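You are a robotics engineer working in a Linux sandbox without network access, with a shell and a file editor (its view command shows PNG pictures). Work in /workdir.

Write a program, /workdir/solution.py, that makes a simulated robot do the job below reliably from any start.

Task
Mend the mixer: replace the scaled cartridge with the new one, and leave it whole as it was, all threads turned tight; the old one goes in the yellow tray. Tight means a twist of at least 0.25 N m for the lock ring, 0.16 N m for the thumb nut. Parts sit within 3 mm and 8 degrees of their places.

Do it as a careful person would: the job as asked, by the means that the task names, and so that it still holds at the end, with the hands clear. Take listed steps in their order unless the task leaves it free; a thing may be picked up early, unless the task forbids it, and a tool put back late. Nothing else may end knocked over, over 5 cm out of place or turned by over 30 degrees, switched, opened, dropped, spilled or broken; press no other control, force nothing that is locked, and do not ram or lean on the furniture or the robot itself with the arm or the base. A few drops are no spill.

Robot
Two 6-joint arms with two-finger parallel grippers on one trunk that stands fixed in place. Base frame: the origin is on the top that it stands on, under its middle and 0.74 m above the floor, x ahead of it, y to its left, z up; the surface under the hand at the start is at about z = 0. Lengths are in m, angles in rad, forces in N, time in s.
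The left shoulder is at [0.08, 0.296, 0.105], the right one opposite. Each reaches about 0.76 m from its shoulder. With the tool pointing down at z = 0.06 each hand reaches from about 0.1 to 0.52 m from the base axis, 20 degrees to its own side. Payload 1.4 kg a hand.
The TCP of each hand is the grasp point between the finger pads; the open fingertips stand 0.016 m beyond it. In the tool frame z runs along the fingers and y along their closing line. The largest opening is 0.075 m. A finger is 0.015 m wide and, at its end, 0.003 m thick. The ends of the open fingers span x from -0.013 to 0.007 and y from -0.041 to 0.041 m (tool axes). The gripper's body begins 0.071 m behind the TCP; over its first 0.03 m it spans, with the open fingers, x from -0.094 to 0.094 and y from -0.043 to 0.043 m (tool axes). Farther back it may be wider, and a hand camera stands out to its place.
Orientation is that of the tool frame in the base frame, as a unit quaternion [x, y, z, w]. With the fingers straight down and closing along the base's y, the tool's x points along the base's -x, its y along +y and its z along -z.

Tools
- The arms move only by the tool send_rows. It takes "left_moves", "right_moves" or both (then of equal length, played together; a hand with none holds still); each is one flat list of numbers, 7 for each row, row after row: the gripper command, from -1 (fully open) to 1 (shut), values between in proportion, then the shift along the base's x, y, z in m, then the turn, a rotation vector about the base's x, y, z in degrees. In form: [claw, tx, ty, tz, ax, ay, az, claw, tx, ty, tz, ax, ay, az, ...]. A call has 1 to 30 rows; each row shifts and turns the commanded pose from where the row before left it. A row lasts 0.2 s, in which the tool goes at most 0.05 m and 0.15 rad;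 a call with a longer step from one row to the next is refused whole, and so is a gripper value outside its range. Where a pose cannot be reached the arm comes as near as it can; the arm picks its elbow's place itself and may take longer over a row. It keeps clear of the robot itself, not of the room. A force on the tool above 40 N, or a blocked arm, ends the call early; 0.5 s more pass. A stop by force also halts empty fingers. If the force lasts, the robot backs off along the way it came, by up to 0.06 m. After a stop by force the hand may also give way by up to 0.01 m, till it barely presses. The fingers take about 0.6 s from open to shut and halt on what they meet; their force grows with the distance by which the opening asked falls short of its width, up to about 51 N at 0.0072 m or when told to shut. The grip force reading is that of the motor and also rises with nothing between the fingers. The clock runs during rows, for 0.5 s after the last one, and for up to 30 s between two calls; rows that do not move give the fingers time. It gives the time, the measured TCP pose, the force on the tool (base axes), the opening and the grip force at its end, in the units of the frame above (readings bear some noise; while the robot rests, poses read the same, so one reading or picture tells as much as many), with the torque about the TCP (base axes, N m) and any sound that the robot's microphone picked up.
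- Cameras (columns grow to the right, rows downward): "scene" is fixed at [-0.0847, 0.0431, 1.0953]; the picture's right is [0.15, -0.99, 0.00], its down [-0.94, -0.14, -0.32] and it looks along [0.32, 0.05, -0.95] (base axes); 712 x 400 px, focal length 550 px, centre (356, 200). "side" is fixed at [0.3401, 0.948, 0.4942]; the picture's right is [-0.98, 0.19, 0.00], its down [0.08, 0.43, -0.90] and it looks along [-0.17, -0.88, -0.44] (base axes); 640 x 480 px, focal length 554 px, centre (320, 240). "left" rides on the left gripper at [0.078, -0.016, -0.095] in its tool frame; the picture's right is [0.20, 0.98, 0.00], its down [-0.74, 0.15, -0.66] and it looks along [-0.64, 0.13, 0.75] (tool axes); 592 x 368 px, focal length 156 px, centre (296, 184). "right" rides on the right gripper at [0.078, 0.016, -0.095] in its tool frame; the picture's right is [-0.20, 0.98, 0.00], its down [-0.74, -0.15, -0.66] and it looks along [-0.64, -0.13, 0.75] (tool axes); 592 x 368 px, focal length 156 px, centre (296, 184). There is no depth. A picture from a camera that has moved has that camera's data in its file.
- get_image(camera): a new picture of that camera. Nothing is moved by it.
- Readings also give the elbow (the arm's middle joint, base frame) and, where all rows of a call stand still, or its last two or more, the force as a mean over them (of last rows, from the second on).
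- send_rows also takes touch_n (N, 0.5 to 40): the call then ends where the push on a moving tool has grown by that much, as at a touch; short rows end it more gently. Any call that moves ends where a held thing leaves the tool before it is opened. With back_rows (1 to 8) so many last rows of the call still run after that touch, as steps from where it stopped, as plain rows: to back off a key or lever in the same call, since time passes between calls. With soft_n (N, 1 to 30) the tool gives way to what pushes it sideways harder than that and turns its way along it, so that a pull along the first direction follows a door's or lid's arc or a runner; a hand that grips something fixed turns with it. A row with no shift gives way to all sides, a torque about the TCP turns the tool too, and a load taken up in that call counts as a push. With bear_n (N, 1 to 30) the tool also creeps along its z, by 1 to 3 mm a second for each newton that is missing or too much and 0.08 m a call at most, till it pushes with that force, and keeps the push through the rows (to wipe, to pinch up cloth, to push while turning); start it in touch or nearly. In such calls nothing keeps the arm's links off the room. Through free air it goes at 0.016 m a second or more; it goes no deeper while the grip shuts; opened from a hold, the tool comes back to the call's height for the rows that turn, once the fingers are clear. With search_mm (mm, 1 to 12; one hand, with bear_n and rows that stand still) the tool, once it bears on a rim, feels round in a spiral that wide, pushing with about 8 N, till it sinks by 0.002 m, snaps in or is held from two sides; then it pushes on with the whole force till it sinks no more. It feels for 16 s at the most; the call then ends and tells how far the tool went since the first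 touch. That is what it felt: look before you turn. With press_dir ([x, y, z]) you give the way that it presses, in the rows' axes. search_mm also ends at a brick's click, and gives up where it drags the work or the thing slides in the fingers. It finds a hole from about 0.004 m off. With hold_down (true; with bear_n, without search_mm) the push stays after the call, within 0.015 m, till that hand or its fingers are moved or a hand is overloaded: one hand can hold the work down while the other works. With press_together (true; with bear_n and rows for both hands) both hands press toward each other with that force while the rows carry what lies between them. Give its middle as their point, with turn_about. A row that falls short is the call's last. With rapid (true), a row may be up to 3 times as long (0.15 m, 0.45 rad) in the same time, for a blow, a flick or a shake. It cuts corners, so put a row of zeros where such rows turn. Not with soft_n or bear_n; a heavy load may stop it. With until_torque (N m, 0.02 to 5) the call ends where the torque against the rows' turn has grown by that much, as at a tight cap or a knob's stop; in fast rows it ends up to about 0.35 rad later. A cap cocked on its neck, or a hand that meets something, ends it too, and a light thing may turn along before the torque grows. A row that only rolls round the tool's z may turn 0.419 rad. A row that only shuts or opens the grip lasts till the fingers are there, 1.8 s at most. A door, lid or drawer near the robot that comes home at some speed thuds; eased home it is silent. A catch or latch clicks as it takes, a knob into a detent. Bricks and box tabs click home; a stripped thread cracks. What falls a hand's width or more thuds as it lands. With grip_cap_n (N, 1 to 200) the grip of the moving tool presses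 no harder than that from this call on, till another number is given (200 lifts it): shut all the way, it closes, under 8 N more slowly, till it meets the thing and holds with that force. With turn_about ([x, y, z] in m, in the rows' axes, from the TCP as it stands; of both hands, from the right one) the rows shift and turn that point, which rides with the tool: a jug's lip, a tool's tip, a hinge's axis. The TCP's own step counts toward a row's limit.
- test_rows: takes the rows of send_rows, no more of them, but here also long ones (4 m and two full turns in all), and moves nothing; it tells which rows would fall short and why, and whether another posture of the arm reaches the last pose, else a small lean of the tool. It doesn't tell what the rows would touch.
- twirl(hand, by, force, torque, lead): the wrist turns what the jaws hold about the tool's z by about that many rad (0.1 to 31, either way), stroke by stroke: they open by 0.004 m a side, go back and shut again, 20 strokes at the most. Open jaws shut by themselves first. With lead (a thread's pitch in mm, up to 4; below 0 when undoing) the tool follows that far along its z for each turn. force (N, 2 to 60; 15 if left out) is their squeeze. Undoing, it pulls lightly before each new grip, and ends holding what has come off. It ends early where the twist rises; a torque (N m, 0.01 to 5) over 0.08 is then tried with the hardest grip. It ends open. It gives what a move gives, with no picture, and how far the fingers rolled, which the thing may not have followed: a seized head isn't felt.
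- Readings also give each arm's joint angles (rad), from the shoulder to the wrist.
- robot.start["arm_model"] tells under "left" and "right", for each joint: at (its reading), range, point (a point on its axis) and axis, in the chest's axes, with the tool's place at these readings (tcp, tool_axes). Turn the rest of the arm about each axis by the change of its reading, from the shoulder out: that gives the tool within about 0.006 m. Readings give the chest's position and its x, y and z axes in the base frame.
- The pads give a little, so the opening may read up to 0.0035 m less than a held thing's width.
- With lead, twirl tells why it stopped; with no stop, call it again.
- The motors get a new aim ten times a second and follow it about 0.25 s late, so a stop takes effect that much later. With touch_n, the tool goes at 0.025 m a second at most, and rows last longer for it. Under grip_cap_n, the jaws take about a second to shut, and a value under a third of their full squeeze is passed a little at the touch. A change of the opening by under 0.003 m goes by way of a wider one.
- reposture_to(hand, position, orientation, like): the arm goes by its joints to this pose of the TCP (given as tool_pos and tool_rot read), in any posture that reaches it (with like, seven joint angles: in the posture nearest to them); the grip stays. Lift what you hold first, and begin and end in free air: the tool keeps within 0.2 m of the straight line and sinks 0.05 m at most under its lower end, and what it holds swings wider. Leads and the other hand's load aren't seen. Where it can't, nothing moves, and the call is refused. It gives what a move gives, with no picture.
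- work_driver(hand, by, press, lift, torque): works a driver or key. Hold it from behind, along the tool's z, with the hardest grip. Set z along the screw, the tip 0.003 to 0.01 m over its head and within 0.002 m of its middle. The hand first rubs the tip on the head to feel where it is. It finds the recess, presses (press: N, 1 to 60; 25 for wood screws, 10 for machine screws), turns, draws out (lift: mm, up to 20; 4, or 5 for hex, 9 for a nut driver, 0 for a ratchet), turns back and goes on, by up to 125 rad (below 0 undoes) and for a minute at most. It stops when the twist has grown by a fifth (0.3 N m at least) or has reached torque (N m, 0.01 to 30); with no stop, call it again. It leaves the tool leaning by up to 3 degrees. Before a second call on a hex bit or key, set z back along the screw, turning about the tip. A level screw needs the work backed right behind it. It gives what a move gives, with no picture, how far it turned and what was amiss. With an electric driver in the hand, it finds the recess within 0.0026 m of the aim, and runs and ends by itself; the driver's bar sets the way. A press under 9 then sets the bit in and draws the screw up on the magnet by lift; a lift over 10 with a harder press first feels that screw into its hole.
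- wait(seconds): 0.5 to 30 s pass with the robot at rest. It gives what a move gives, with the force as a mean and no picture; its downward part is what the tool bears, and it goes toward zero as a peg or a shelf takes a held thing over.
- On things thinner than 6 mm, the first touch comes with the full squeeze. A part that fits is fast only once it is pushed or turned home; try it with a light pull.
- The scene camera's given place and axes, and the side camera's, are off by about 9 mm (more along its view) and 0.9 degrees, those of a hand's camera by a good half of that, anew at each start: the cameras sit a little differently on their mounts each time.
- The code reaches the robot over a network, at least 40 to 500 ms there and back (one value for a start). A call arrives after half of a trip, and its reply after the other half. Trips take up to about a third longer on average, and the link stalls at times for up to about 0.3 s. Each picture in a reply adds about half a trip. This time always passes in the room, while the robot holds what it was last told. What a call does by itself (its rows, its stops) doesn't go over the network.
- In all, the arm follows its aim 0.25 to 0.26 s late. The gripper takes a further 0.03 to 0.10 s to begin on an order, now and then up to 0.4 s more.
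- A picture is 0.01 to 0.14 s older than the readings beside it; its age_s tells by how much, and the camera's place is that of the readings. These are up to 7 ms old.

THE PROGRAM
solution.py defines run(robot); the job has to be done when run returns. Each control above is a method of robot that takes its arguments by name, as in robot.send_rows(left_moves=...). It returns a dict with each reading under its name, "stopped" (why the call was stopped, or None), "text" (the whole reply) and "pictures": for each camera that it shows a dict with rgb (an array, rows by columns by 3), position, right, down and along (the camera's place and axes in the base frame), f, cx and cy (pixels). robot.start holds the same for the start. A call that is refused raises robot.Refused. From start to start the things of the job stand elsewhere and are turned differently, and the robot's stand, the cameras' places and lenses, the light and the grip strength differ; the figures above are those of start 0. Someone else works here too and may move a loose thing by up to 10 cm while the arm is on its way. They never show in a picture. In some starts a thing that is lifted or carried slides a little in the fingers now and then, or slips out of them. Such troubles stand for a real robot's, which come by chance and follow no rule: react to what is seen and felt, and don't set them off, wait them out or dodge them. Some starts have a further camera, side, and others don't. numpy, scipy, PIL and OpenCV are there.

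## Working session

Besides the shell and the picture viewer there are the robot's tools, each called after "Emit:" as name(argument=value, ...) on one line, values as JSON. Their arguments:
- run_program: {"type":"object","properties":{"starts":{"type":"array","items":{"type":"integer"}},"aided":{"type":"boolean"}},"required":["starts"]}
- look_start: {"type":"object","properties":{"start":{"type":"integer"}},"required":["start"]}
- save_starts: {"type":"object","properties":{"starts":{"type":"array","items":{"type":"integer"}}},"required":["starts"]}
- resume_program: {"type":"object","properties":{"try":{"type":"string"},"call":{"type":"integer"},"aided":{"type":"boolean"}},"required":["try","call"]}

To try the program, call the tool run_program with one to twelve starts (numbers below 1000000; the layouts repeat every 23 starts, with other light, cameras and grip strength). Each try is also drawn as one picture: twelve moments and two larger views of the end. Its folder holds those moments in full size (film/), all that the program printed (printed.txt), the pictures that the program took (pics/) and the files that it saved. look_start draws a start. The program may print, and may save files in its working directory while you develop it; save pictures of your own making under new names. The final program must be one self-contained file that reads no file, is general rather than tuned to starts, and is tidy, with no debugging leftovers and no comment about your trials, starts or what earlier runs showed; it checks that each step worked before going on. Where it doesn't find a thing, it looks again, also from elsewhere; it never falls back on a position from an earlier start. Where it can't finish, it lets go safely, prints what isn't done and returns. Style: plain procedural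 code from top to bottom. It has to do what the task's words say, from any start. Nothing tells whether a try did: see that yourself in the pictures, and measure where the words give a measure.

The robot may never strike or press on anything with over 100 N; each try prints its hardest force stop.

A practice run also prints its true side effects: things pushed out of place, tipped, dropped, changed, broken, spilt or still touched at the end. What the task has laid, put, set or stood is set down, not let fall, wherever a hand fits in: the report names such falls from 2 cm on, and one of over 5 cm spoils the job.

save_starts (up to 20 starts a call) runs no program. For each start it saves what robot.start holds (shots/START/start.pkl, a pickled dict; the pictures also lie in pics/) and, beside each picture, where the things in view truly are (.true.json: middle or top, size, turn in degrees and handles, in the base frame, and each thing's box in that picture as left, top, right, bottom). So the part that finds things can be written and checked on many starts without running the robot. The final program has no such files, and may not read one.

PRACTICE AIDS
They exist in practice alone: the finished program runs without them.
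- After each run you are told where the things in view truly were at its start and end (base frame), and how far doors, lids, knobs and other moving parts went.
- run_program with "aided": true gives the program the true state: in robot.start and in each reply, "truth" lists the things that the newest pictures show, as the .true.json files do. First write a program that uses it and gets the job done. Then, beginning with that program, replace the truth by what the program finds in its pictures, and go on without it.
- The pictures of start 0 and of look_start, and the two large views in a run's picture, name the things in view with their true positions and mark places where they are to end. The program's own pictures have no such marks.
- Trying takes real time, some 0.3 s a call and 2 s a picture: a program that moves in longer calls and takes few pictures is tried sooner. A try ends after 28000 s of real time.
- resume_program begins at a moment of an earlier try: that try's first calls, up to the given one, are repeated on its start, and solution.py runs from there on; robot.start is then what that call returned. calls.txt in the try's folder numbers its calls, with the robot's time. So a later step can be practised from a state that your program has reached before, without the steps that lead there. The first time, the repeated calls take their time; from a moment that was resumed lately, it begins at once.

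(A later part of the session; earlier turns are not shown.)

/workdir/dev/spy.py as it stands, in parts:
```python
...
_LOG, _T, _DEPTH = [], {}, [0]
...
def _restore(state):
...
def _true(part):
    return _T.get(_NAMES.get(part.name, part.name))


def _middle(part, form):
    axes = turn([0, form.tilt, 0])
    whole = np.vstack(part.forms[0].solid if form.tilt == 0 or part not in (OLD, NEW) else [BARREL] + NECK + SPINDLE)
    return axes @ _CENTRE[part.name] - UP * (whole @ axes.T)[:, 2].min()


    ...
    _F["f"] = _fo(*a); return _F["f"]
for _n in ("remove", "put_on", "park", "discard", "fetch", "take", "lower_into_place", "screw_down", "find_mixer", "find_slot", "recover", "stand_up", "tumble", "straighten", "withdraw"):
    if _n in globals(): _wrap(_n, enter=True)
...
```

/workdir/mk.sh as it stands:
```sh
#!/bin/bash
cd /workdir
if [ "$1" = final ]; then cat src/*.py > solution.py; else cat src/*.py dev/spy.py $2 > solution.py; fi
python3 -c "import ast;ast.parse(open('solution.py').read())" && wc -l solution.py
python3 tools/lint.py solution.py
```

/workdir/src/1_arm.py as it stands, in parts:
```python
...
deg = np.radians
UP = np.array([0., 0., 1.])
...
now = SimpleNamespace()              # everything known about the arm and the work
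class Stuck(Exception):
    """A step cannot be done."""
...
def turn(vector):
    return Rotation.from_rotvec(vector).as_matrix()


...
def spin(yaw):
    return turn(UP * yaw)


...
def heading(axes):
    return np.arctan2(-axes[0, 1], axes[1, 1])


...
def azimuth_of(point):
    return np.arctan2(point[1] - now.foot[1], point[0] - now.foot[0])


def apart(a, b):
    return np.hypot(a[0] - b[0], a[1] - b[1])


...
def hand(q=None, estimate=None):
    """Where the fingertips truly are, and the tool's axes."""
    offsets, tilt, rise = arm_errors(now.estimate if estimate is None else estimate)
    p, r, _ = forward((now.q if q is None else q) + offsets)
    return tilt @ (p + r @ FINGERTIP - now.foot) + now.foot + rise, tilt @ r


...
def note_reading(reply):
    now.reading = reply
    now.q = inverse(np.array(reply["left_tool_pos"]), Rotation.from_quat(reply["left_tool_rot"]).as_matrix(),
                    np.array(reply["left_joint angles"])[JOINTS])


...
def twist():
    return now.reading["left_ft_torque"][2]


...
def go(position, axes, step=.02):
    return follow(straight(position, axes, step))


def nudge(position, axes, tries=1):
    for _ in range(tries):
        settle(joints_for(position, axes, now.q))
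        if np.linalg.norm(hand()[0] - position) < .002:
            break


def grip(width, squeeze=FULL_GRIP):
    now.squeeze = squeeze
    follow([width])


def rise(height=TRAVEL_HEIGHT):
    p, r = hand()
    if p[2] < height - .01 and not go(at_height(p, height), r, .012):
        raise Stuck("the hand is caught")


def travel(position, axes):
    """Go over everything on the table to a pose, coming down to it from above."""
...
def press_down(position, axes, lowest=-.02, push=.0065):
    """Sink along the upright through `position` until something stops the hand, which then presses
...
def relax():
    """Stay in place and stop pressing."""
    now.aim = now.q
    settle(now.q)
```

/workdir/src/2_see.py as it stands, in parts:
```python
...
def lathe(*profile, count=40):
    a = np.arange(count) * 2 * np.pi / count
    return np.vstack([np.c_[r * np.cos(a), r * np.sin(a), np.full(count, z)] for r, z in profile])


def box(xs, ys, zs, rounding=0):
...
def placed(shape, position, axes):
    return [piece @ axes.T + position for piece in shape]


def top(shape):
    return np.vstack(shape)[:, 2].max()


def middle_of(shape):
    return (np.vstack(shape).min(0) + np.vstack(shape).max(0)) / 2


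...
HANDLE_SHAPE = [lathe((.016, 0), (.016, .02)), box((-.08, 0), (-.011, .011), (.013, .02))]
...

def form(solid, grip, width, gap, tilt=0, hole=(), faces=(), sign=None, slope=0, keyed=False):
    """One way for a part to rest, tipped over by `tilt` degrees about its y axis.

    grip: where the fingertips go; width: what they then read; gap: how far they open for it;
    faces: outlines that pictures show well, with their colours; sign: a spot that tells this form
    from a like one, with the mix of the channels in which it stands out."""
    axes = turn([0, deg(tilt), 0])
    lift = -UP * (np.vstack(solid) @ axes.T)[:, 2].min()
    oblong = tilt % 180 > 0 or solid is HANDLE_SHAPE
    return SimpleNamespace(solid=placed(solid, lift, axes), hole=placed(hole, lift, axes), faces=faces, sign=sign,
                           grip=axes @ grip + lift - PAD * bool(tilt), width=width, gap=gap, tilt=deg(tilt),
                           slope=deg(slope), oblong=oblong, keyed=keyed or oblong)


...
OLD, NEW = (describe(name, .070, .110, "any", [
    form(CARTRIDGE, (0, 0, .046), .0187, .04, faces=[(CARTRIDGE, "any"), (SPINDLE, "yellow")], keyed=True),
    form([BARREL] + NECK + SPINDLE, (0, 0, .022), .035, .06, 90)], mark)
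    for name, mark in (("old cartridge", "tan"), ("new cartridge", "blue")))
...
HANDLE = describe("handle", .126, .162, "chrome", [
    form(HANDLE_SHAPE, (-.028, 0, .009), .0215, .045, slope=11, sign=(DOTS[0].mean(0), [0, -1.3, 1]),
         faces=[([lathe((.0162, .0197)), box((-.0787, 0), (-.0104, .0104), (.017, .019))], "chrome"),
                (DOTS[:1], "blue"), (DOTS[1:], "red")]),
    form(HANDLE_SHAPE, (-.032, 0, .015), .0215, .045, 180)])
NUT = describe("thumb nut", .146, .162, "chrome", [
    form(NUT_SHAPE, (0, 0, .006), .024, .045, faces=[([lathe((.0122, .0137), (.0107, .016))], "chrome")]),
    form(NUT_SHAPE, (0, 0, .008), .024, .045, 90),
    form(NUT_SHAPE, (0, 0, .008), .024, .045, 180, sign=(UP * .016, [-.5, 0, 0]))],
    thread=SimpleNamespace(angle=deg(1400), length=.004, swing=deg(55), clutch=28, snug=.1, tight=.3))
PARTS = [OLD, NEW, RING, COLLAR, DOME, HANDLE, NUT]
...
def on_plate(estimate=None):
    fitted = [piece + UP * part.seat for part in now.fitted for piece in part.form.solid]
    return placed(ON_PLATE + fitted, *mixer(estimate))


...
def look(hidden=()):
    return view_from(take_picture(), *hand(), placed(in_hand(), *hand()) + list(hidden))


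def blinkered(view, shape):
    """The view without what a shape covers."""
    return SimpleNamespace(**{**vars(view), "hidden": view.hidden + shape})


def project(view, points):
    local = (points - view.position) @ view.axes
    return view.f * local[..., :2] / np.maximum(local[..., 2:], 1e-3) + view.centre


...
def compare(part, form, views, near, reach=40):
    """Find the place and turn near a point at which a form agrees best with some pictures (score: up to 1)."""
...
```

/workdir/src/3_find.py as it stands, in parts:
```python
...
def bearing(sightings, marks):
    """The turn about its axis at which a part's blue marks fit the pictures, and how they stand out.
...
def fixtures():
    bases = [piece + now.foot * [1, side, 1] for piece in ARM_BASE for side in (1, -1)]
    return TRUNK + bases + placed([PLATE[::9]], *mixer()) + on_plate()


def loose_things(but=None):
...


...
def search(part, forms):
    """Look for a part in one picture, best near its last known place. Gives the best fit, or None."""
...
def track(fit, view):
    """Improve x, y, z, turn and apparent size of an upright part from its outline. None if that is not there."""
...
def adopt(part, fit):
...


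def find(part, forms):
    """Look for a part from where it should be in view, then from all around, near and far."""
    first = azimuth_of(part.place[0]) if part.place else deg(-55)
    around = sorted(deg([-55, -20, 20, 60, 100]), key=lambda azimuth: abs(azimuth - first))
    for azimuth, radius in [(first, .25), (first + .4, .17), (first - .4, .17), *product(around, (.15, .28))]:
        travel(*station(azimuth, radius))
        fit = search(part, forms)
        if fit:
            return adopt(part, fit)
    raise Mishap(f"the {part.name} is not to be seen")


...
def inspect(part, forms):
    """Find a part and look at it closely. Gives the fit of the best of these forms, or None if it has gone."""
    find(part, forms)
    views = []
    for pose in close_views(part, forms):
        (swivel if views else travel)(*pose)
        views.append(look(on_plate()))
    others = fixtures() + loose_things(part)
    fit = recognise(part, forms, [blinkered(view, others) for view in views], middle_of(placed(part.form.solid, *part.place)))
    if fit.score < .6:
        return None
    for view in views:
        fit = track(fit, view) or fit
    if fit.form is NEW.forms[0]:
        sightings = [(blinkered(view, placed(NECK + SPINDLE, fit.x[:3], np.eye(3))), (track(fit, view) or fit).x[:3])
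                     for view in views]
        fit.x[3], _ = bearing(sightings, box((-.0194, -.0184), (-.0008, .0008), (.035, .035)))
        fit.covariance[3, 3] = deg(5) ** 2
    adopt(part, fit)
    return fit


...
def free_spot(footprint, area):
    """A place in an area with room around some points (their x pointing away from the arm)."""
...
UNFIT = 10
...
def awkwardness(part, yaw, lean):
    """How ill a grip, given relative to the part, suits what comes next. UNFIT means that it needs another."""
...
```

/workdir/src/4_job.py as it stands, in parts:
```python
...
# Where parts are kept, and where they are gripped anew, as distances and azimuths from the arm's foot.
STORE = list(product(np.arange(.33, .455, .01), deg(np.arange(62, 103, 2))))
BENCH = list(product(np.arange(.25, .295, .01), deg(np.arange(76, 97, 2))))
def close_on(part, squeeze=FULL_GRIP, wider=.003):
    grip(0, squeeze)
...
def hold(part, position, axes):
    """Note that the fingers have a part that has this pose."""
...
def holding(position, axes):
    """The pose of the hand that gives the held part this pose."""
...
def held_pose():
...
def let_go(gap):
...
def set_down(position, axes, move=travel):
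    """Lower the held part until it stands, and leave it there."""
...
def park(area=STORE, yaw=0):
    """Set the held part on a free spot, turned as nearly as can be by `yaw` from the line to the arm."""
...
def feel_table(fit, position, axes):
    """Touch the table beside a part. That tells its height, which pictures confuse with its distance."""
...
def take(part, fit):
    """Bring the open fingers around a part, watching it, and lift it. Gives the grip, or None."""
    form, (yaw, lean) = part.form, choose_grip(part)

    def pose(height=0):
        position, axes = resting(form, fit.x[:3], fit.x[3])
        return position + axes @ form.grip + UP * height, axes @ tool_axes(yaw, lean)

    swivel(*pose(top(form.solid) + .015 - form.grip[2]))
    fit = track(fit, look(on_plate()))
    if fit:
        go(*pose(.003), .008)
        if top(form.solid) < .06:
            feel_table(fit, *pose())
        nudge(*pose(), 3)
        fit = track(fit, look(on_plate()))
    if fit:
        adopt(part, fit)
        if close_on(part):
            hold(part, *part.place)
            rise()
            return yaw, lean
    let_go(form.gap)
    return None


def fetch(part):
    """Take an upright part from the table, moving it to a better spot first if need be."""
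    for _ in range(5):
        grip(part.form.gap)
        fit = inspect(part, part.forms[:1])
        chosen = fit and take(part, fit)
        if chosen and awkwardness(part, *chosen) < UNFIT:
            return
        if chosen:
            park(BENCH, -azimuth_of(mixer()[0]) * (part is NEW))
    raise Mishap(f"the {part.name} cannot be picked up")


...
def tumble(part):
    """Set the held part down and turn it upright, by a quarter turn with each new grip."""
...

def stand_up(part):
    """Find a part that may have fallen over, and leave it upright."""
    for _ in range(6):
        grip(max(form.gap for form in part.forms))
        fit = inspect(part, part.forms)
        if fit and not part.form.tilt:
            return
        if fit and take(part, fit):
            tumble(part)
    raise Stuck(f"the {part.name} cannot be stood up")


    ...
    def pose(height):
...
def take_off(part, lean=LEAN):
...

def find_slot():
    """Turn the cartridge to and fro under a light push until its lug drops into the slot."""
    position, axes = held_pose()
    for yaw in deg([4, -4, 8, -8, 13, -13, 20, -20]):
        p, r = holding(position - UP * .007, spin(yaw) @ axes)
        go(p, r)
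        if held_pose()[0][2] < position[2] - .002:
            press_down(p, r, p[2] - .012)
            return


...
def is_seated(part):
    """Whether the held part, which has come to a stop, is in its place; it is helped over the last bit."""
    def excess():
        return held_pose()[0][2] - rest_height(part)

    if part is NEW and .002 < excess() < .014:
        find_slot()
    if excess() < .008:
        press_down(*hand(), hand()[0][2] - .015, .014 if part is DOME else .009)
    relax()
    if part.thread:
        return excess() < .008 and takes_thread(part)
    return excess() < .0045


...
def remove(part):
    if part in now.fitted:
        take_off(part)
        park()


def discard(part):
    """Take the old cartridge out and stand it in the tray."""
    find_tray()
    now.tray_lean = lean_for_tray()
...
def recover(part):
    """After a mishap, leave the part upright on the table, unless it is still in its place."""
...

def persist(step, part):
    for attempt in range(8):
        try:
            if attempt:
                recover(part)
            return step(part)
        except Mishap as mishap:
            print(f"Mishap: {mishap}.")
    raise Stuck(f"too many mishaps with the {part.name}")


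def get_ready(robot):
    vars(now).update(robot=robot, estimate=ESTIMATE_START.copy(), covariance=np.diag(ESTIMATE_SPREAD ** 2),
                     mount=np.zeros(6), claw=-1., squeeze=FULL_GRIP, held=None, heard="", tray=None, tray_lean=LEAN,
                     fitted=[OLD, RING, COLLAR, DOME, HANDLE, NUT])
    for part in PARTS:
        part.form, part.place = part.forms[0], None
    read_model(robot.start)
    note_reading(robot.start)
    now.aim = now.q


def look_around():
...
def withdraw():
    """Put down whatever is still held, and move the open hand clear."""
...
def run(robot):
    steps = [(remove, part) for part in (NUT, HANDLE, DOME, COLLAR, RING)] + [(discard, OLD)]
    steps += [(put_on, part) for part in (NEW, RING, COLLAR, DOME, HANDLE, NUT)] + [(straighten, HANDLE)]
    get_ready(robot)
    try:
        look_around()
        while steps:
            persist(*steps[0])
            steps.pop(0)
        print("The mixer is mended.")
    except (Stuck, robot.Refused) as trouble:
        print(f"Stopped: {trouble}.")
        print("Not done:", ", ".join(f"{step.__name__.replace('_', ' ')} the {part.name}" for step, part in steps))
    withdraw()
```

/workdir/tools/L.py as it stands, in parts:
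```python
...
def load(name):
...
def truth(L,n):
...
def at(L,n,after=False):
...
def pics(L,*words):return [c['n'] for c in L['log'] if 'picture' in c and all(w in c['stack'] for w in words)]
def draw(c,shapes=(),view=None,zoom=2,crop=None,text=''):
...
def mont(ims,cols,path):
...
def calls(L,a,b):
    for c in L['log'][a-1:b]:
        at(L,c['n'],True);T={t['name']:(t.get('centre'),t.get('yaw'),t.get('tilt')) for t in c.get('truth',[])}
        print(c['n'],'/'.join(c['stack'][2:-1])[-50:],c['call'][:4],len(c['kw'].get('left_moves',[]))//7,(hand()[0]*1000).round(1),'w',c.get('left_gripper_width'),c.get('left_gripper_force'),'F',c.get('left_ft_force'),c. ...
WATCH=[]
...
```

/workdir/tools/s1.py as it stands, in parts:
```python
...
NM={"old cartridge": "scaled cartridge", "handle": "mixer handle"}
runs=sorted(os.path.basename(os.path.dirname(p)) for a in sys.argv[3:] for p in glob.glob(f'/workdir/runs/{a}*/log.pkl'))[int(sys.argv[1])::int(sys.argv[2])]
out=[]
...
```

View /workdir/v/a.png

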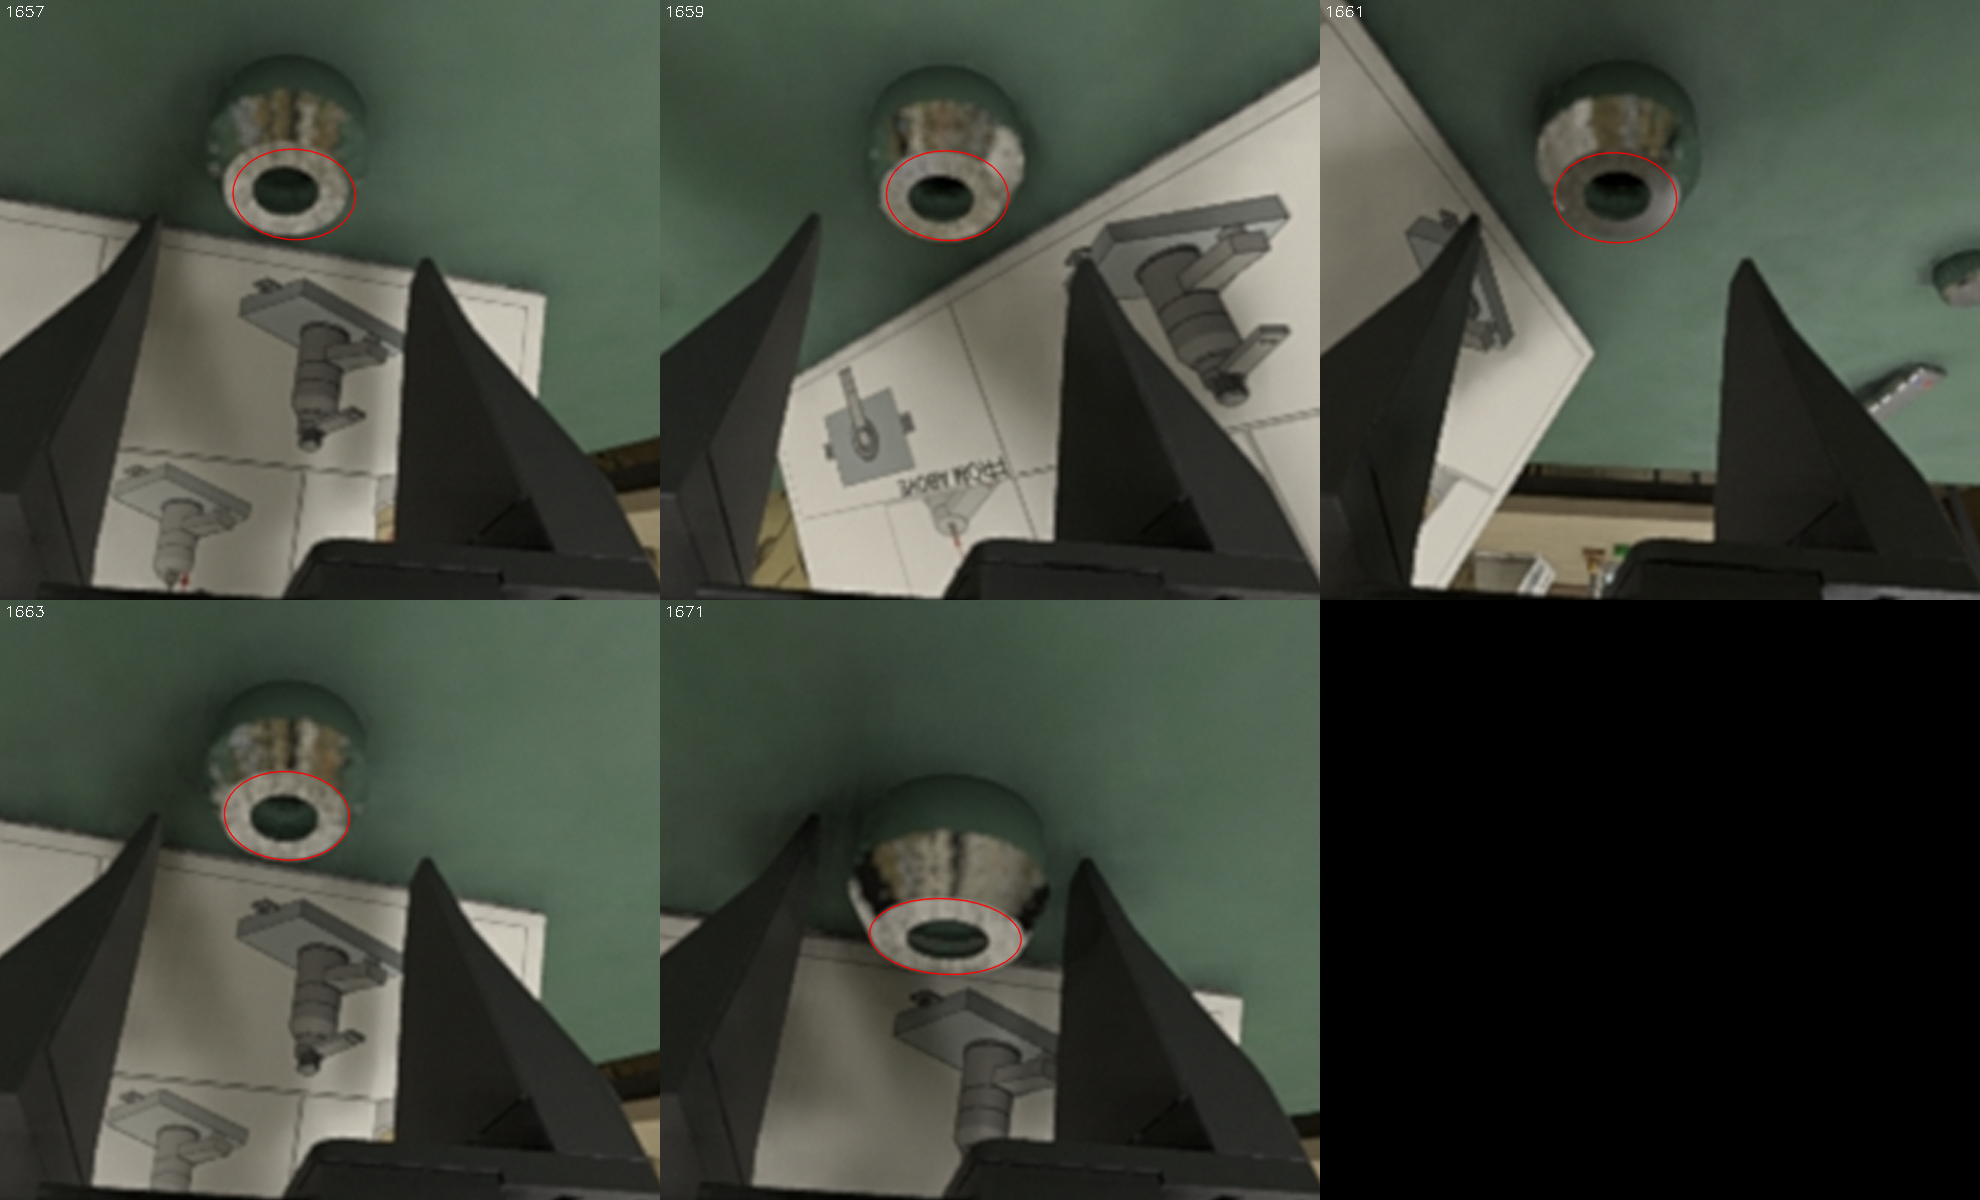

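```bash
cd /workdir && python3 - <<'E'
def sub(p,a,b):
    s=open(p).read();assert s.count(a)==1,(p,a,s.count(a));open(p,'w').write(s.replace(a,b))
F,J,S='src/3_find.py','src/4_job.py','src/2_see.py'
sub(F,'''        fit.x[3], _ = bearing(sightings, box((-.0194, -.0184), (-.0008, .0008), (.035, .035)))
        fit.covariance[3, 3] = deg(5) ** 2
''','''        fit.x[3], blueness = bearing(sightings, box((-.0194, -.0184), (-.0008, .0008), (.035, .035)))
        fit.covariance[3, 3], part.unsure = deg(5) ** 2, blueness < .08
''')
sub(F,'''    find(part, forms)
    views = []
''','''    find(part, forms)
    views, part.unsure = [], False
''')
sub(J,'''    fit = track(fit, look(on_plate()))
    if fit:
        go(*pose(.003), .008)
        if top(form.solid) < .06:
            feel_table(fit, *pose())
        nudge(*pose(), 3)
        fit = track(fit, look(on_plate()))
    if fit:
        adopt(part, fit)
        if close_on(part):
            hold(part, *part.place)
            rise()
            return yaw, lean
    let_go(form.gap)
    return None
''','''    fit = track(fit, look(on_plate())) or fit
    go(*pose(.003), .008)
    if top(form.solid) < .06:
        feel_table(fit, *pose())
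    nudge(*pose(), 3)
    between_fingers = track(fit, look(on_plate()))
    adopt(part, between_fingers or fit)
    part.unsure |= not between_fingers
    if not close_on(part):
        return let_go(form.gap)
    hold(part, *part.place)
    rise()
    return yaw, lean
''')
sub(J,'''    """Take an upright part from the table, moving it to a better spot first if need be."""''',
'''    """Take an upright part from the table. If it is ill seen or gripped there, it goes by way of the bench."""''')
sub(J,'if chosen and awkwardness(part, *chosen) < UNFIT:','if chosen and awkwardness(part, *chosen) < UNFIT and not part.unsure:')
sub(J,'''def find_slot():
    """Turn the cartridge to and fro under a light push until its lug drops into the slot."""
    position, axes = held_pose()
    for yaw in deg([4, -4, 8, -8, 13, -13, 20, -20]):
        p, r = holding(position - UP * .007, spin(yaw) @ axes)
        go(p, r)
        if held_pose()[0][2] < position[2] - .002:
            press_down(p, r, p[2] - .012)
            return
''','''def finds_slot():
    """Turn the cartridge to and fro under a light push until its lug drops into the slot or is felt in it."""
    position, axes = held_pose()
    for yaw in deg([4, -4, 8, -8, 13, -13, 20, -20]):
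        p, r = holding(position - UP * .007, spin(yaw) @ axes)
        go(p, r)
        if held_pose()[0][2] < position[2] - .002:
            return press_down(p, r, p[2] - .012)
        if abs(twist()) > .42:
            return go(*holding(position, axes))
    return False
''')
sub(J,'''    if part is NEW and .002 < excess() < .014:
        find_slot()
''','''    if part is NEW and .002 < excess() < .014 and not finds_slot():
        return False
''')
sub(J,'''    if part in now.fitted:
        take_off(part)
        park()


def discard''','''    if part in now.fitted:
        take_off(part)
    else:
        fetch(part)
    park()


def discard''')
sub(J,'''def persist(step, part):
    for attempt in range(8):
        try:
            if attempt:
                recover(part)
            return step(part)
        except Mishap as mishap:
            print(f"Mishap: {mishap}.")
    raise Stuck(f"too many mishaps with the {part.name}")
''','''def persist(step, part):
    """Do a step, and again after mishaps. False if they do not end."""
    for attempt in range(7):
        try:
            if attempt:
                recover(part)
            step(part)
            return True
        except Mishap as mishap:
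            print(f"Mishap: {mishap}.")
    return False
''')
sub(J,'''        while steps:
            persist(*steps[0])
            steps.pop(0)
        print("The mixer is mended.")
    except (Stuck, robot.Refused) as trouble:
        print(f"Stopped: {trouble}.")
        print("Not done:", ", ".join(f"{step.__name__.replace('_', ' ')} the {part.name}" for step, part in steps))
    withdraw()
''','''        for step, part in list(steps):
            if persist(step, part):
                steps.remove((step, part))
            elif step is not discard or part in now.fitted or now.held:
                raise Stuck(f"too many mishaps with the {part.name}")
    except (Stuck, robot.Refused) as trouble:
        print(f"Stopped: {trouble}.")
    withdraw()
    undone = ", ".join(f"{step.__name__.replace('_', ' ')} the {part.name}" for step, part in steps)
    print(f"Not done: {undone}." if steps else "The mixer is mended.")
''')
sub(J,'part.form, part.place = part.forms[0], None','part.form, part.place, part.unsure = part.forms[0], None, False')
sub('dev/spy.py','"find_slot"','"finds_slot"')
E
python3 - <<'E'
exec(open('/workdir/tools/L.py').read())
L=load('035_start17');ims=[]
for n in [n for n in pics(L) if 850<n<880]:
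    at(L,n);v=look(on_plate());t=truth(L,n)['mixer handle'];print(n,t)
    px=project(v,np.array(t['centre']))
    ims.append(draw(L['by'][n],[],v,zoom=4,crop=(px[0]-70,px[1]-55,140,110)))
mont(ims,3,'/workdir/v/a.png')
E
```

```text
855 {'name': 'mixer handle', 'centre': [0.186, 0.572, 0.014], 'size': [0.032, 0.096, 0.02], 'yaw': 59.0, 'tilt': 90, 'foot_top_z': [-0.005, 0.034]}
858 {'name': 'mixer handle', 'centre': [0.186, 0.572, 0.014], 'size': [0.032, 0.096, 0.02], 'yaw': 59.0, 'tilt': 90, 'foot_top_z': [-0.005, 0.034]}
860 {'name': 'mixer handle', 'centre': [0.186, 0.572, 0.014], 'size': [0.032, 0.096, 0.02], 'yaw': 59.0, 'tilt': 90, 'foot_top_z': [-0.005, 0.034]}
862 {'name': 'mixer handle', 'centre': [0.186, 0.572, 0.014], 'size': [0.032, 0.096, 0.02], 'yaw': 59.0, 'tilt': 90, 'foot_top_z': [-0.005, 0.034]}
864 {'name': 'mixer handle', 'centre': [0.186, 0.572, 0.014], 'size': [0.032, 0.096, 0.02], 'yaw': 59.0, 'tilt': 90, 'foot_top_z': [-0.005, 0.034]}
870 {'name': 'mixer handle', 'centre': [0.186, 0.572, 0.014], 'size': [0.032, 0.096, 0.02], 'yaw': 59.0, 'tilt': 90, 'foot_top_z': [-0.005, 0.034]}
878 {'name': 'mixer handle', 'centre': [0.184, 0.575, 0.014], 'size': [0.032, 0.096, 0.02], 'yaw': 49.0, 'tilt': 90, 'foot_top_z': [-0.005, 0.034]}
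```

View /workdir/v/a.png

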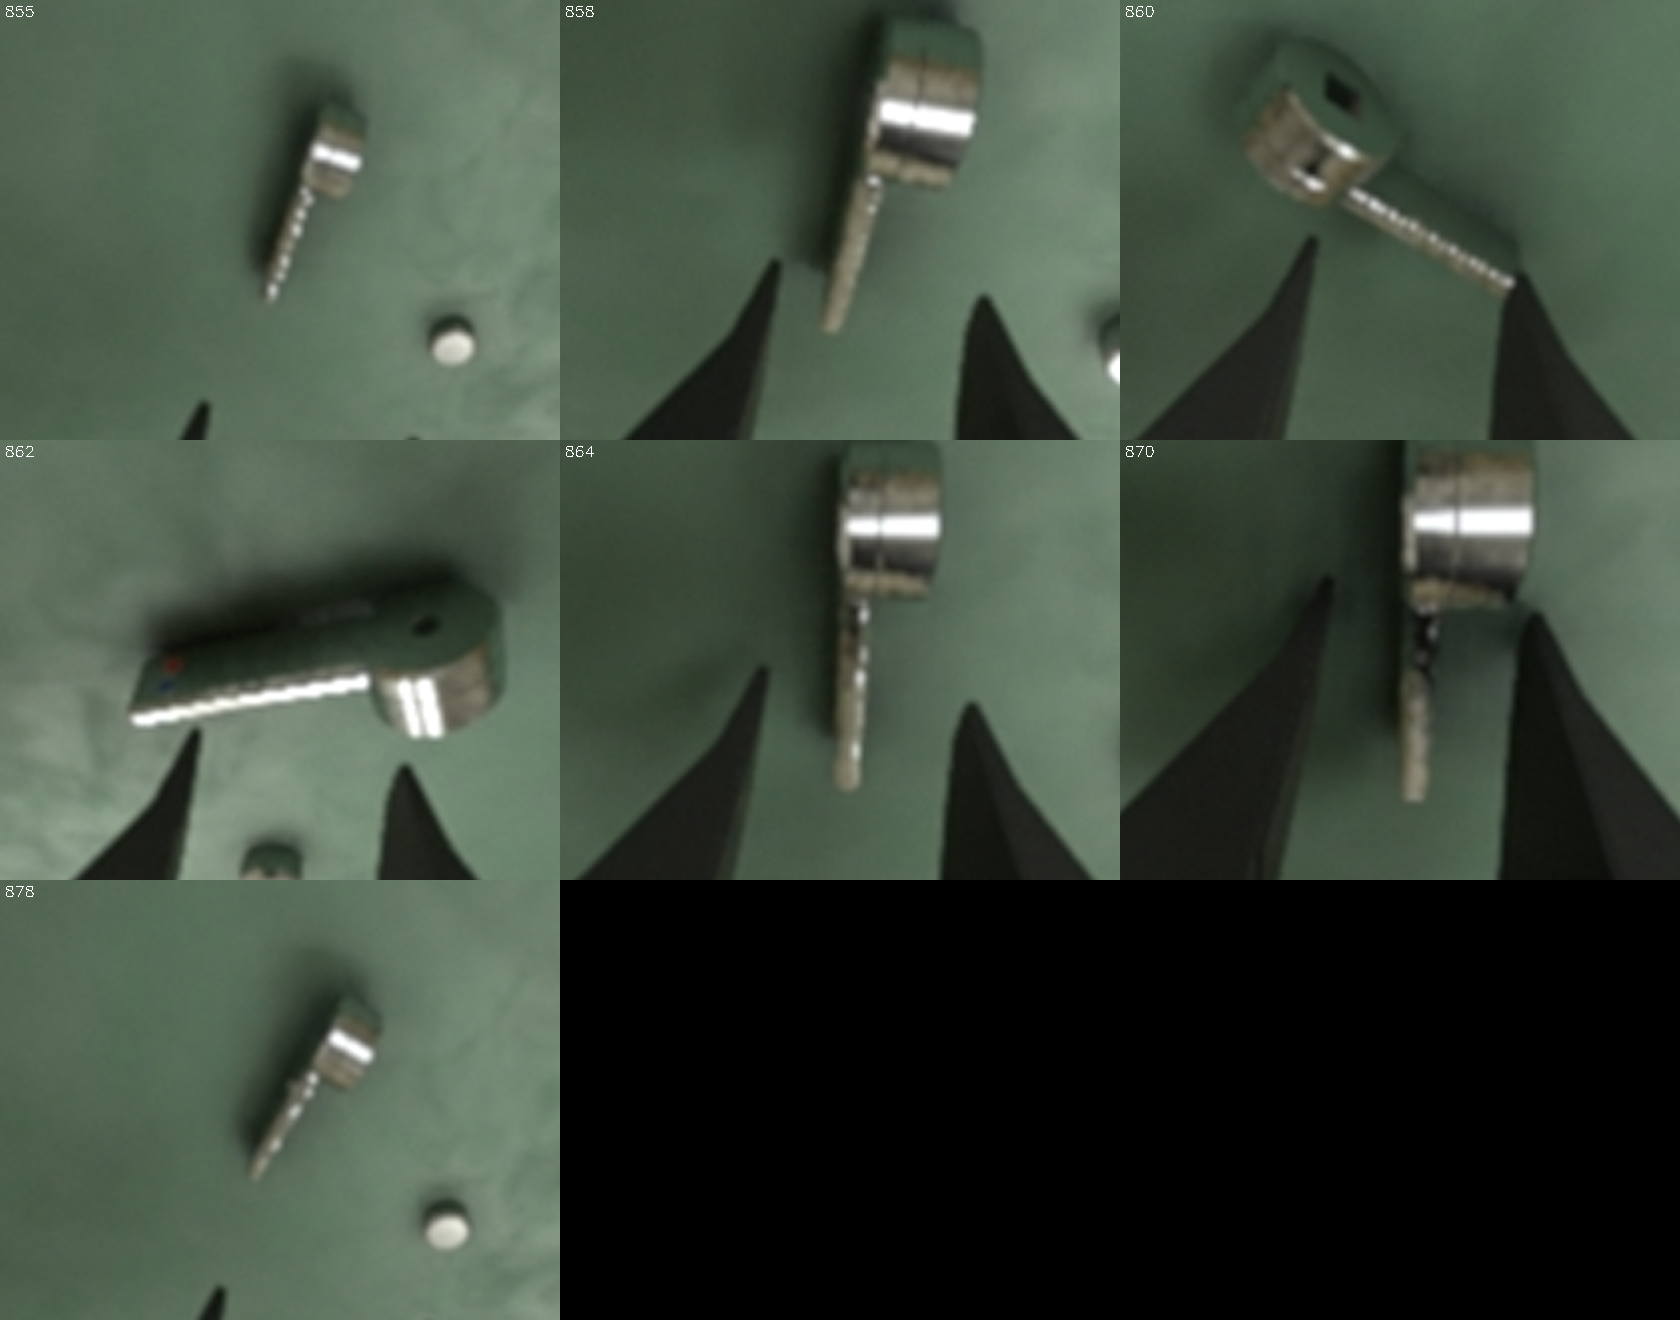

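```bash
cd /workdir && python3 - <<'E'
def sub(p,a,b):
    s=open(p).read();assert s.count(a)==1,(p,a,s.count(a));open(p,'w').write(s.replace(a,b))
F,J,S='src/3_find.py','src/4_job.py','src/2_see.py'
sub(S,'''def form(solid, grip, width, gap, tilt=0, hole=(), faces=(), sign=None, slope=0, keyed=False):
    """One way for a part to rest, tipped over by `tilt` degrees about its y axis.
''','''def form(solid, grip, width, gap, tilt=0, hole=(), faces=(), sign=None, slope=0, keyed=False, edge=0):
    """One way for a part to rest, tipped over by `tilt` degrees about its y axis, or onto an edge (1 or -1).
''')
sub(S,"axes = turn([0, deg(tilt), 0])","axes = turn(deg(tilt) * np.array([edge, not edge, 0]))")
sub(S,"slope=deg(slope), oblong=oblong, keyed=keyed or oblong)","slope=deg(slope), edge=edge, oblong=oblong, keyed=keyed or oblong)")
sub(S,'''    form(HANDLE_SHAPE, (-.032, 0, .015), .0215, .045, 180)])''','''    form(HANDLE_SHAPE, (-.032, 0, .015), .0215, .045, 180),
    *(form(HANDLE_SHAPE, (0, .009 * edge, .01), .0195, .04, 90, slope=4, edge=edge) for edge in (1, -1))])''')
sub(J,'''def stand_up(part):''','''def lay_flat(part):
    """Set down the handle, held on its edge, so far over that it settles on its underside."""
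    spot = free_spot(lathe((.03, 0), (.07, 0)), STORE)
    set_down(spot + UP * .008, spin(azimuth_of(spot)) @ turn([0, -deg(55), 0]) @ spin(deg(90) * part.form.edge))


def stand_up(part):''')
sub(J,'''        if fit and take(part, fit):
            tumble(part)''','''        if fit and take(part, fit):
            (lay_flat if part.form.edge else tumble)(part)''')
sub('dev/spy.py','"tumble", "straighten"','"tumble", "lay_flat", "straighten"')
sub('dev/spy.py',"axes = turn([0, form.tilt, 0])","axes = turn(form.tilt * np.array([form.edge, not form.edge, 0]))")
E
cat > dev/r1.py <<'E'


# ---- experiment: resume
def _run(robot):
    L = pickle.load(open("/workdir/runs/035_start17/log.pkl", "rb"))
    get_ready.__globals__["now"].robot = robot
    for part in PARTS: part.unsure = False
    _restore([c for c in L["log"] if c["n"] == 852][0]["before"])
    now.heard = ""
    note_reading(robot.start); relax()
    _T["_last"] = HANDLE
    stand_up(HANDLE)
    print(_true(HANDLE))
    persist(put_on, HANDLE)
E
./mk.sh dev dev/r1.py; sed -n 845,856p runs/035_start17/calls.txt | cut -c1-150
python3 - <<'E'
exec(open('/workdir/tools/L.py').read())
L=load('035_start17')
for n in (855,):
    at(L,n);f=search(HANDLE,HANDLE.forms);print(f.score,f.form.edge,f.x)
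vs=[]
for n in (858,860,862):
    at(L,n);vs.append(look(on_plate()))
print([round(compare(HANDLE,f,vs,middle_of(placed(HANDLE.form.solid,*HANDLE.place))).score,2) for f in HANDLE.forms])
for nm in ['035_start19','035_start8','035_start10','035_start12','035_start2','034_start0','034_start3','034_start13']:
    L=load(nm)
    ns=[n for n in pics(L,'inspect') if 'search' not in L['by'][n]['stack'] and 'stand_up' in L['by'][n]['stack']]
    groups=[]
    for n in ns:
        if groups and n-groups[-1][-1]<=2: groups[-1].append(n)
        else: groups.append([n])
    for g in groups:
        vs=[]
        for n in g: at(L,n);vs.append(look(on_plate()))
        if not HANDLE.place or apart(hand()[0],HANDLE.place[0])>.045: continue
        vs=[blinkered(v,fixtures()+loose_things(HANDLE)) for v in vs]
        print(nm,g,truth(L,n)['mixer handle']['tilt'],[round(compare(HANDLE,f,vs,middle_of(placed(HANDLE.form.solid,*HANDLE.place))).score,2) for f in HANDLE.forms])
E
```

```text
1735 solution.py
undefined: [] unused: []
call unused locals {'cam'}
845 1515.6 s reposture_to
846 1516.5 s reposture_to
847 1516.8 s get_image
848 1518.2 s send_rows
849 1519.1 s reposture_to
850 1520.4 s send_rows
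851 1524.6 s send_rows
852 1525.7 s send_rows
853 1527.4 s send_rows
854 1528.3 s reposture_to
855 1528.6 s get_image
856 1535.3 s send_rows
0.8905255794525146 -1 [0.1506 0.5491 0.     4.1888 0.    ]
[np.float64(0.58), np.float64(0.63), np.float64(0.67), np.float64(0.83)]
035_start19 [782, 784, 786] 180 [np.float64(0.86), np.float64(0.91), np.float64(0.68), np.float64(0.68)]
035_start19 [842, 844, 846] 11 [np.float64(0.94), np.float64(0.88), np.float64(0.7), np.float64(0.7)]
035_start8 [164, 166, 168] 180 [np.float64(0.83), np.float64(0.91), np.float64(0.71), np.float64(0.69)]
035_start8 [224, 226, 228] 11 [np.float64(0.97), np.float64(0.9), np.float64(0.71), np.float64(0.7)]
035_start8 [427, 429, 431] 11 [np.float64(0.88), np.float64(0.86), np.float64(0.67), np.float64(0.66)]
035_start8 [493, 495, 497] 11 [np.float64(0.85), np.float64(0.85), np.float64(0.67), np.float64(0.66)]
035_start10 [170, 172, 174] 11 [np.float64(1.01), np.float64(0.94), np.float64(0.66), np.float64(0.66)]
035_start10 [284, 286, 288] 11 [np.float64(0.87), np.float64(0.85), np.float64(0.64), np.float64(0.64)]
035_start12 [165, 167, 169] 11 [np.float64(0.97), np.float64(0.91), np.float64(0.69), np.float64(0.69)]
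035_start12 [743, 745, 747] 11 [np.float64(0.9), np.float64(0.88), np.float64(0.68), np.float64(0.69)]
035_start2 [160, 162, 164] 11 [np.float64(0.93), np.float64(0.87), np.float64(0.71), np.float64(0.71)]
035_start2 [895, 897, 899] 11 [np.float64(0.92), np.float64(0.86), np.float64(0.7), np.float64(0.7)]
034_start0 [299, 301, 303] 180 [np.float64(0.84), np.float64(0.92), np.float64(0.69), np.float64(0.68)]
034_start0 [358, 360, 362] 11 [np.float64(0.94), np.float64(0.87), np.float64(0.66), np.float64(0.67)]
034_start3 [341, 343, 345] 180 [np.float64(0.86), np.float64(0.94), np.float64(0.7), np.float64(0.7)]
034_start3 [402, 404, 406] 11 [np.float64(0.96), np.float64(0.89), np.float64(0.69), np.float64(0.7)]
034_start13 [295, 297, 299] 180 [np.float64(0.85), np.float64(0.93), np.float64(0.7), np.float64(0.69)]
034_start13 [353, 355, 357] 11 [np.float64(0.96), np.float64(0.88), np.float64(0.68), np.float64(0.68)]
```

Emit:
resume_program(try="runs/035_start17", call=851, aided=true)

```text
start 17: the program ran to its end; ended at 1825 s after 150 calls; force stops 0; side effects: none; picture: runs/036_start17/film.png
truly, at the start (base frame, m): new cartridge middle [0.244, 0.122, 0.043], turned -11.0 degrees; mixer handle middle [0.308, 0.15, 0.136], turned -90.0 degrees; cover dome middle [0.34, 0.15, 0.109], turned -90.0 degrees; thumb nut middle [0.34, 0.15, 0.154], turned -90.0 degrees; yellow tray top [0.29, -0.178, 0.004], turned -92.0 degrees; scrap tray middle [0.29, -0.178, 0.013], turned -92.0 degrees; leaflet middle [0.631, 0.365, 0.133], turned -86.0 degrees
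truly, at the end (base frame, m): new cartridge middle [0.242, 0.284, 0.016], turned -132.0 degrees; limit collar middle [0.173, 0.486, 0.005], turned 1.0 degrees; mixer handle middle [0.314, 0.15, 0.103], turned -91.0 degrees; lock ring middle [0.34, 0.15, 0.101], turned -60.0 degrees; cover dome middle [0.169, 0.609, 0.017], turned 40.0 degrees; thumb nut middle [0.122, 0.667, 0.008], turned 51.0 degrees; scaled cartridge middle [0.296, -0.179, 0.047], turned -126.0 degrees; yellow tray top [0.29, -0.178, 0.004], turned -92.0 degrees; scrap tray middle [0.29, -0.178, 0.013], turned -92.0 degrees; leaflet middle [0.631, 0.365, 0.133], turned -86.0 degrees
{'name': 'mixer handle', 'centre': [0.127, 0.544, 0.007], 'size': [0.032, 0.096, 0.02], 'yaw': 93.0, 'tilt': 11, 'foot_top_z': [-0.012, 0.026], 'n': 72}
```

```bash
cd /workdir && cat > dev/x7.py <<'E'


# ---- experiment: handle on its edge
def _run(robot):
    get_ready(robot)
    look_around()
    persist(remove, NUT)
    _T["_last"] = HANDLE
    take_off(HANDLE)
    for side in (1, -1):
        spot = free_spot(lathe((.03, 0), (.07, 0)), STORE)
        axes = spin(azimuth_of(spot)) @ turn([0, -deg(66), 0]) @ spin(deg(90) * side)
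        p, r = holding(spot + UP * .014, axes)
        travel(p + UP * .014, r); press_down(p, r)
        now.held, HANDLE.place = None, (spot, np.eye(3))
        relax(); grip(.028); go(hand()[0] - r[:, 2] * .03 + UP * .003, r, .005); rise()
        find(HANDLE, HANDLE.forms)
        print("made", _true(HANDLE)["tilt"], HANDLE.form.edge, end=" ")
        n = now.robot.n
        stand_up(HANDLE)
        print("->", _true(HANDLE)["tilt"], now.robot.n - n, "calls;", end=" ")
        fetch(HANDLE)
    park()
    withdraw()
E
./mk.sh dev dev/x7.py
```

```text
1745 solution.py
undefined: [] unused: []
call unused locals {'cam'}
```

Emit:
run_program(starts=[3,9,21], aided=true)

```text
start 3: the program ran to its end; ended at 558 s after 260 calls; force stops 0; side effects: none; picture: runs/037_start3/film.png
truly, at the start (base frame, m): new cartridge middle [0.159, 0.041, 0.043], turned 97.0 degrees; mixer handle middle [0.258, 0.15, 0.136], turned -90.0 degrees; cover dome middle [0.29, 0.15, 0.109], turned -90.0 degrees; thumb nut middle [0.29, 0.15, 0.154], turned -90.0 degrees; yellow tray top [0.172, -0.124, 0.004], turned -125.0 degrees; leaflet middle [0.463, 0.473, 0.133], turned -89.0 degrees; scrap tray middle [0.172, -0.124, 0.013], turned -125.0 degrees
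truly, at the end (base frame, m): new cartridge middle [0.159, 0.041, 0.043], turned 97.0 degrees; mixer handle middle [0.175, 0.618, 0.007], turned -19.0 degrees; cover dome middle [0.29, 0.15, 0.109], turned -90.0 degrees; thumb nut middle [0.113, 0.651, 0.008], turned 53.0 degrees; scaled cartridge middle [0.288, 0.15, 0.113], turned -90.0 degrees; yellow tray top [0.172, -0.124, 0.004], turned -125.0 degrees; leaflet middle [0.463, 0.473, 0.133], turned -89.0 degrees; scrap tray middle [0.172, -0.124, 0.013], turned -125.0 degrees
made 11 0 -> 11 11 calls; made 11 0 -> 11 11 calls;

start 9: the program ran to its end; ended at 600 s after 288 calls; force stops 0; side effects: none; picture: runs/037_start9/film.png
truly, at the start (base frame, m): new cartridge middle [0.15, 0.11, 0.043], turned 139.0 degrees; mixer handle middle [0.308, 0.15, 0.136], turned -90.0 degrees; cover dome middle [0.34, 0.15, 0.109], turned -90.0 degrees; thumb nut middle [0.34, 0.15, 0.154], turned -90.0 degrees; yellow tray top [0.263, -0.071, 0.004], turned -100.0 degrees; leaflet middle [0.506, 0.518, 0.133], turned -88.0 degrees; scrap tray middle [0.263, -0.071, 0.013], turned -100.0 degrees
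truly, at the end (base frame, m): new cartridge middle [0.15, 0.11, 0.043], turned 139.0 degrees; mixer handle middle [0.176, 0.644, 0.007], turned -19.0 degrees; cover dome middle [0.34, 0.15, 0.109], turned -90.0 degrees; thumb nut middle [0.114, 0.672, 0.008], turned 47.0 degrees; scaled cartridge middle [0.338, 0.15, 0.113], turned -90.0 degrees; yellow tray top [0.263, -0.071, 0.004], turned -100.0 degrees; leaflet middle [0.506, 0.518, 0.133], turned -88.0 degrees; scrap tray middle [0.263, -0.071, 0.013], turned -100.0 degrees
made 11 0 -> 11 9 calls; made 90 1 -> 11 47 calls;

start 21: the program ran to its end; ended at 654 s after 283 calls; force stops 0; side effects: none; picture: runs/037_start21/film.png
truly, at the start (base frame, m): new cartridge middle [0.2, -0.112, 0.043], turned -21.0 degrees; mixer handle middle [0.208, 0.1, 0.136], turned -90.0 degrees; cover dome middle [0.24, 0.1, 0.109], turned -90.0 degrees; thumb nut middle [0.24, 0.1, 0.154], turned -90.0 degrees; yellow tray top [0.367, -0.223, 0.004], turned -64.0 degrees; scrap tray middle [0.367, -0.223, 0.013], turned -64.0 degrees; leaflet middle [0.448, 0.475, 0.133], turned -88.0 degrees
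truly, at the end (base frame, m): new cartridge middle [0.2, -0.112, 0.043], turned -21.0 degrees; mixer handle middle [0.186, 0.641, 0.007], turned -19.0 degrees; cover dome middle [0.24, 0.1, 0.109], turned -90.0 degrees; thumb nut middle [0.126, 0.667, 0.008], turned 72.0 degrees; scaled cartridge middle [0.238, 0.1, 0.113], turned -90.0 degrees; yellow tray top [0.367, -0.223, 0.004], turned -64.0 degrees; leaflet middle [0.459, 0.472, 0.133], turned -90.0 degrees; scrap tray middle [0.367, -0.223, 0.013], turned -64.0 degrees
made 11 0 -> 11 11 calls; made 11 0 -> 11 11 calls;
```

```bash
cd /workdir; cat > tools/moved.py <<'E'
exec(open('/workdir/tools/L.py').read())
thing=sys.argv[1]
for name in sorted(os.path.basename(os.path.dirname(p)) for a in sys.argv[2:] for p in glob.glob(f'/workdir/runs/{a}*/log.pkl')):
    L=load(name);last=None
    for c in [dict(L['start'],n=0)]+L['log']:
        for t in c.get('truth',[]):
            if t['name']==thing:
                if last and (np.linalg.norm(np.subtract(t['centre'],last[1]['centre']))>.0016):
                    print(name,last[0],'->',c['n'],last[1]['centre'],t['centre'],t['yaw'],t['size'])
                    for d in L['log'][max(last[0],c['n']-4):c['n']]:
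                        at(L,d['n'],True);p,r=hand()
                        print('     ',d['n'],'/'.join(d['stack'][3:-1])[-60:],(p*1000).round(),'r %.2f az %.0f head %.0f'%(apart(p,now.foot),np.degrees(azimuth_of(p)),np.degrees(heading(r))),d.get('left_ft_force'))
                    last=c['n'],t
                elif not last: last=c['n'],t
                else: last=c['n'],last[1]
E
python3 tools/moved.py leaflet 037 035 034
```

```text
034_start0 1017 -> 1018 [0.476, 0.382, 0.133] [0.478, 0.382, 0.133] -74.0 [0.42, 0.193, 0.265]
      1018 tumble/press_down/go/follow [186. 540.  65.] r 0.27 az 62 head -10 [-0.9, 0.7, 3.2]
034_start0 1018 -> 1019 [0.478, 0.382, 0.133] [0.48, 0.383, 0.133] -75.0 [0.42, 0.193, 0.265]
      1019 tumble/press_down/go/follow [186. 541.  60.] r 0.27 az 62 head -10 [-1.9, 0.9, 3.9]
034_start0 1020 -> 1021 [0.48, 0.383, 0.133] [0.483, 0.384, 0.133] -75.0 [0.42, 0.193, 0.265]
      1021 tumble/press_down/go/follow [186. 541.  51.] r 0.27 az 62 head -10 [-0.4, 1.1, 3.1]
034_start0 1022 -> 1023 [0.483, 0.384, 0.133] [0.485, 0.385, 0.133] -76.0 [0.42, 0.193, 0.265]
      1023 tumble/press_down/go/follow [187. 541.  44.] r 0.27 az 62 head -10 [0.0, 0.9, 3.9]
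034_start0 1024 -> 1025 [0.485, 0.385, 0.133] [0.488, 0.385, 0.133] -77.0 [0.42, 0.193, 0.265]
      1025 tumble/press_down/go/follow [187. 541.  35.] r 0.27 az 62 head -10 [-0.2, 0.7, 3.0]
034_start0 1026 -> 1027 [0.488, 0.385, 0.133] [0.491, 0.386, 0.133] -77.0 [0.42, 0.193, 0.265]
      1027 tumble/press_down/go/follow [187. 541.  25.] r 0.27 az 62 head -10 [-2.3, -0.1, 2.5]
034_start0 1027 -> 1028 [0.491, 0.386, 0.133] [0.493, 0.386, 0.133] -78.0 [0.42, 0.193, 0.265]
      1028 tumble/press_down/go/follow [187. 541.  21.] r 0.27 az 62 head -10 [0.1, 1.1, 4.5]
035_start0 246 -> 247 [0.476, 0.382, 0.133] [0.481, 0.383, 0.133] -74.0 [0.42, 0.193, 0.265]
      247 persist/persist/persist/recover/stand_up/take/go/follow/send [325. 351.   9.] r 0.27 az 11 head 30 [-0.8, -0.5, 5.0]
035_start22 158 -> 159 [0.408, 0.455, 0.133] [0.41, 0.456, 0.133] -84.0 [0.42, 0.193, 0.265]
      159 ist/persist/persist/remove/park/free_spot/travel/follow/send [247. 474. 187.] r 0.26 az 43 head 44 [2.5, -0.6, -0.9]
037_start21 189 -> 190 [0.448, 0.475, 0.133] [0.45, 0.475, 0.133] -89.0 [0.42, 0.193, 0.265]
      190 go/follow [271. 634.  19.] r 0.40 az 58 head 141 [-2.1, -0.1, 4.8]
037_start21 192 -> 193 [0.45, 0.475, 0.133] [0.458, 0.472, 0.133] -90.0 [0.42, 0.193, 0.265]
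      193 nudge/settle [283. 629.  21.] r 0.40 az 56 head 141 [-5.8, -5.3, -1.2]
```

```bash
cd /workdir && sed -i 's/deg(np.arange(62, 103, 2))/deg(np.arange(68, 103, 2))/' src/4_job.py && ./mk.sh dev
```

```text
1721 solution.py
undefined: [] unused: []
call unused locals {'cam'}
```

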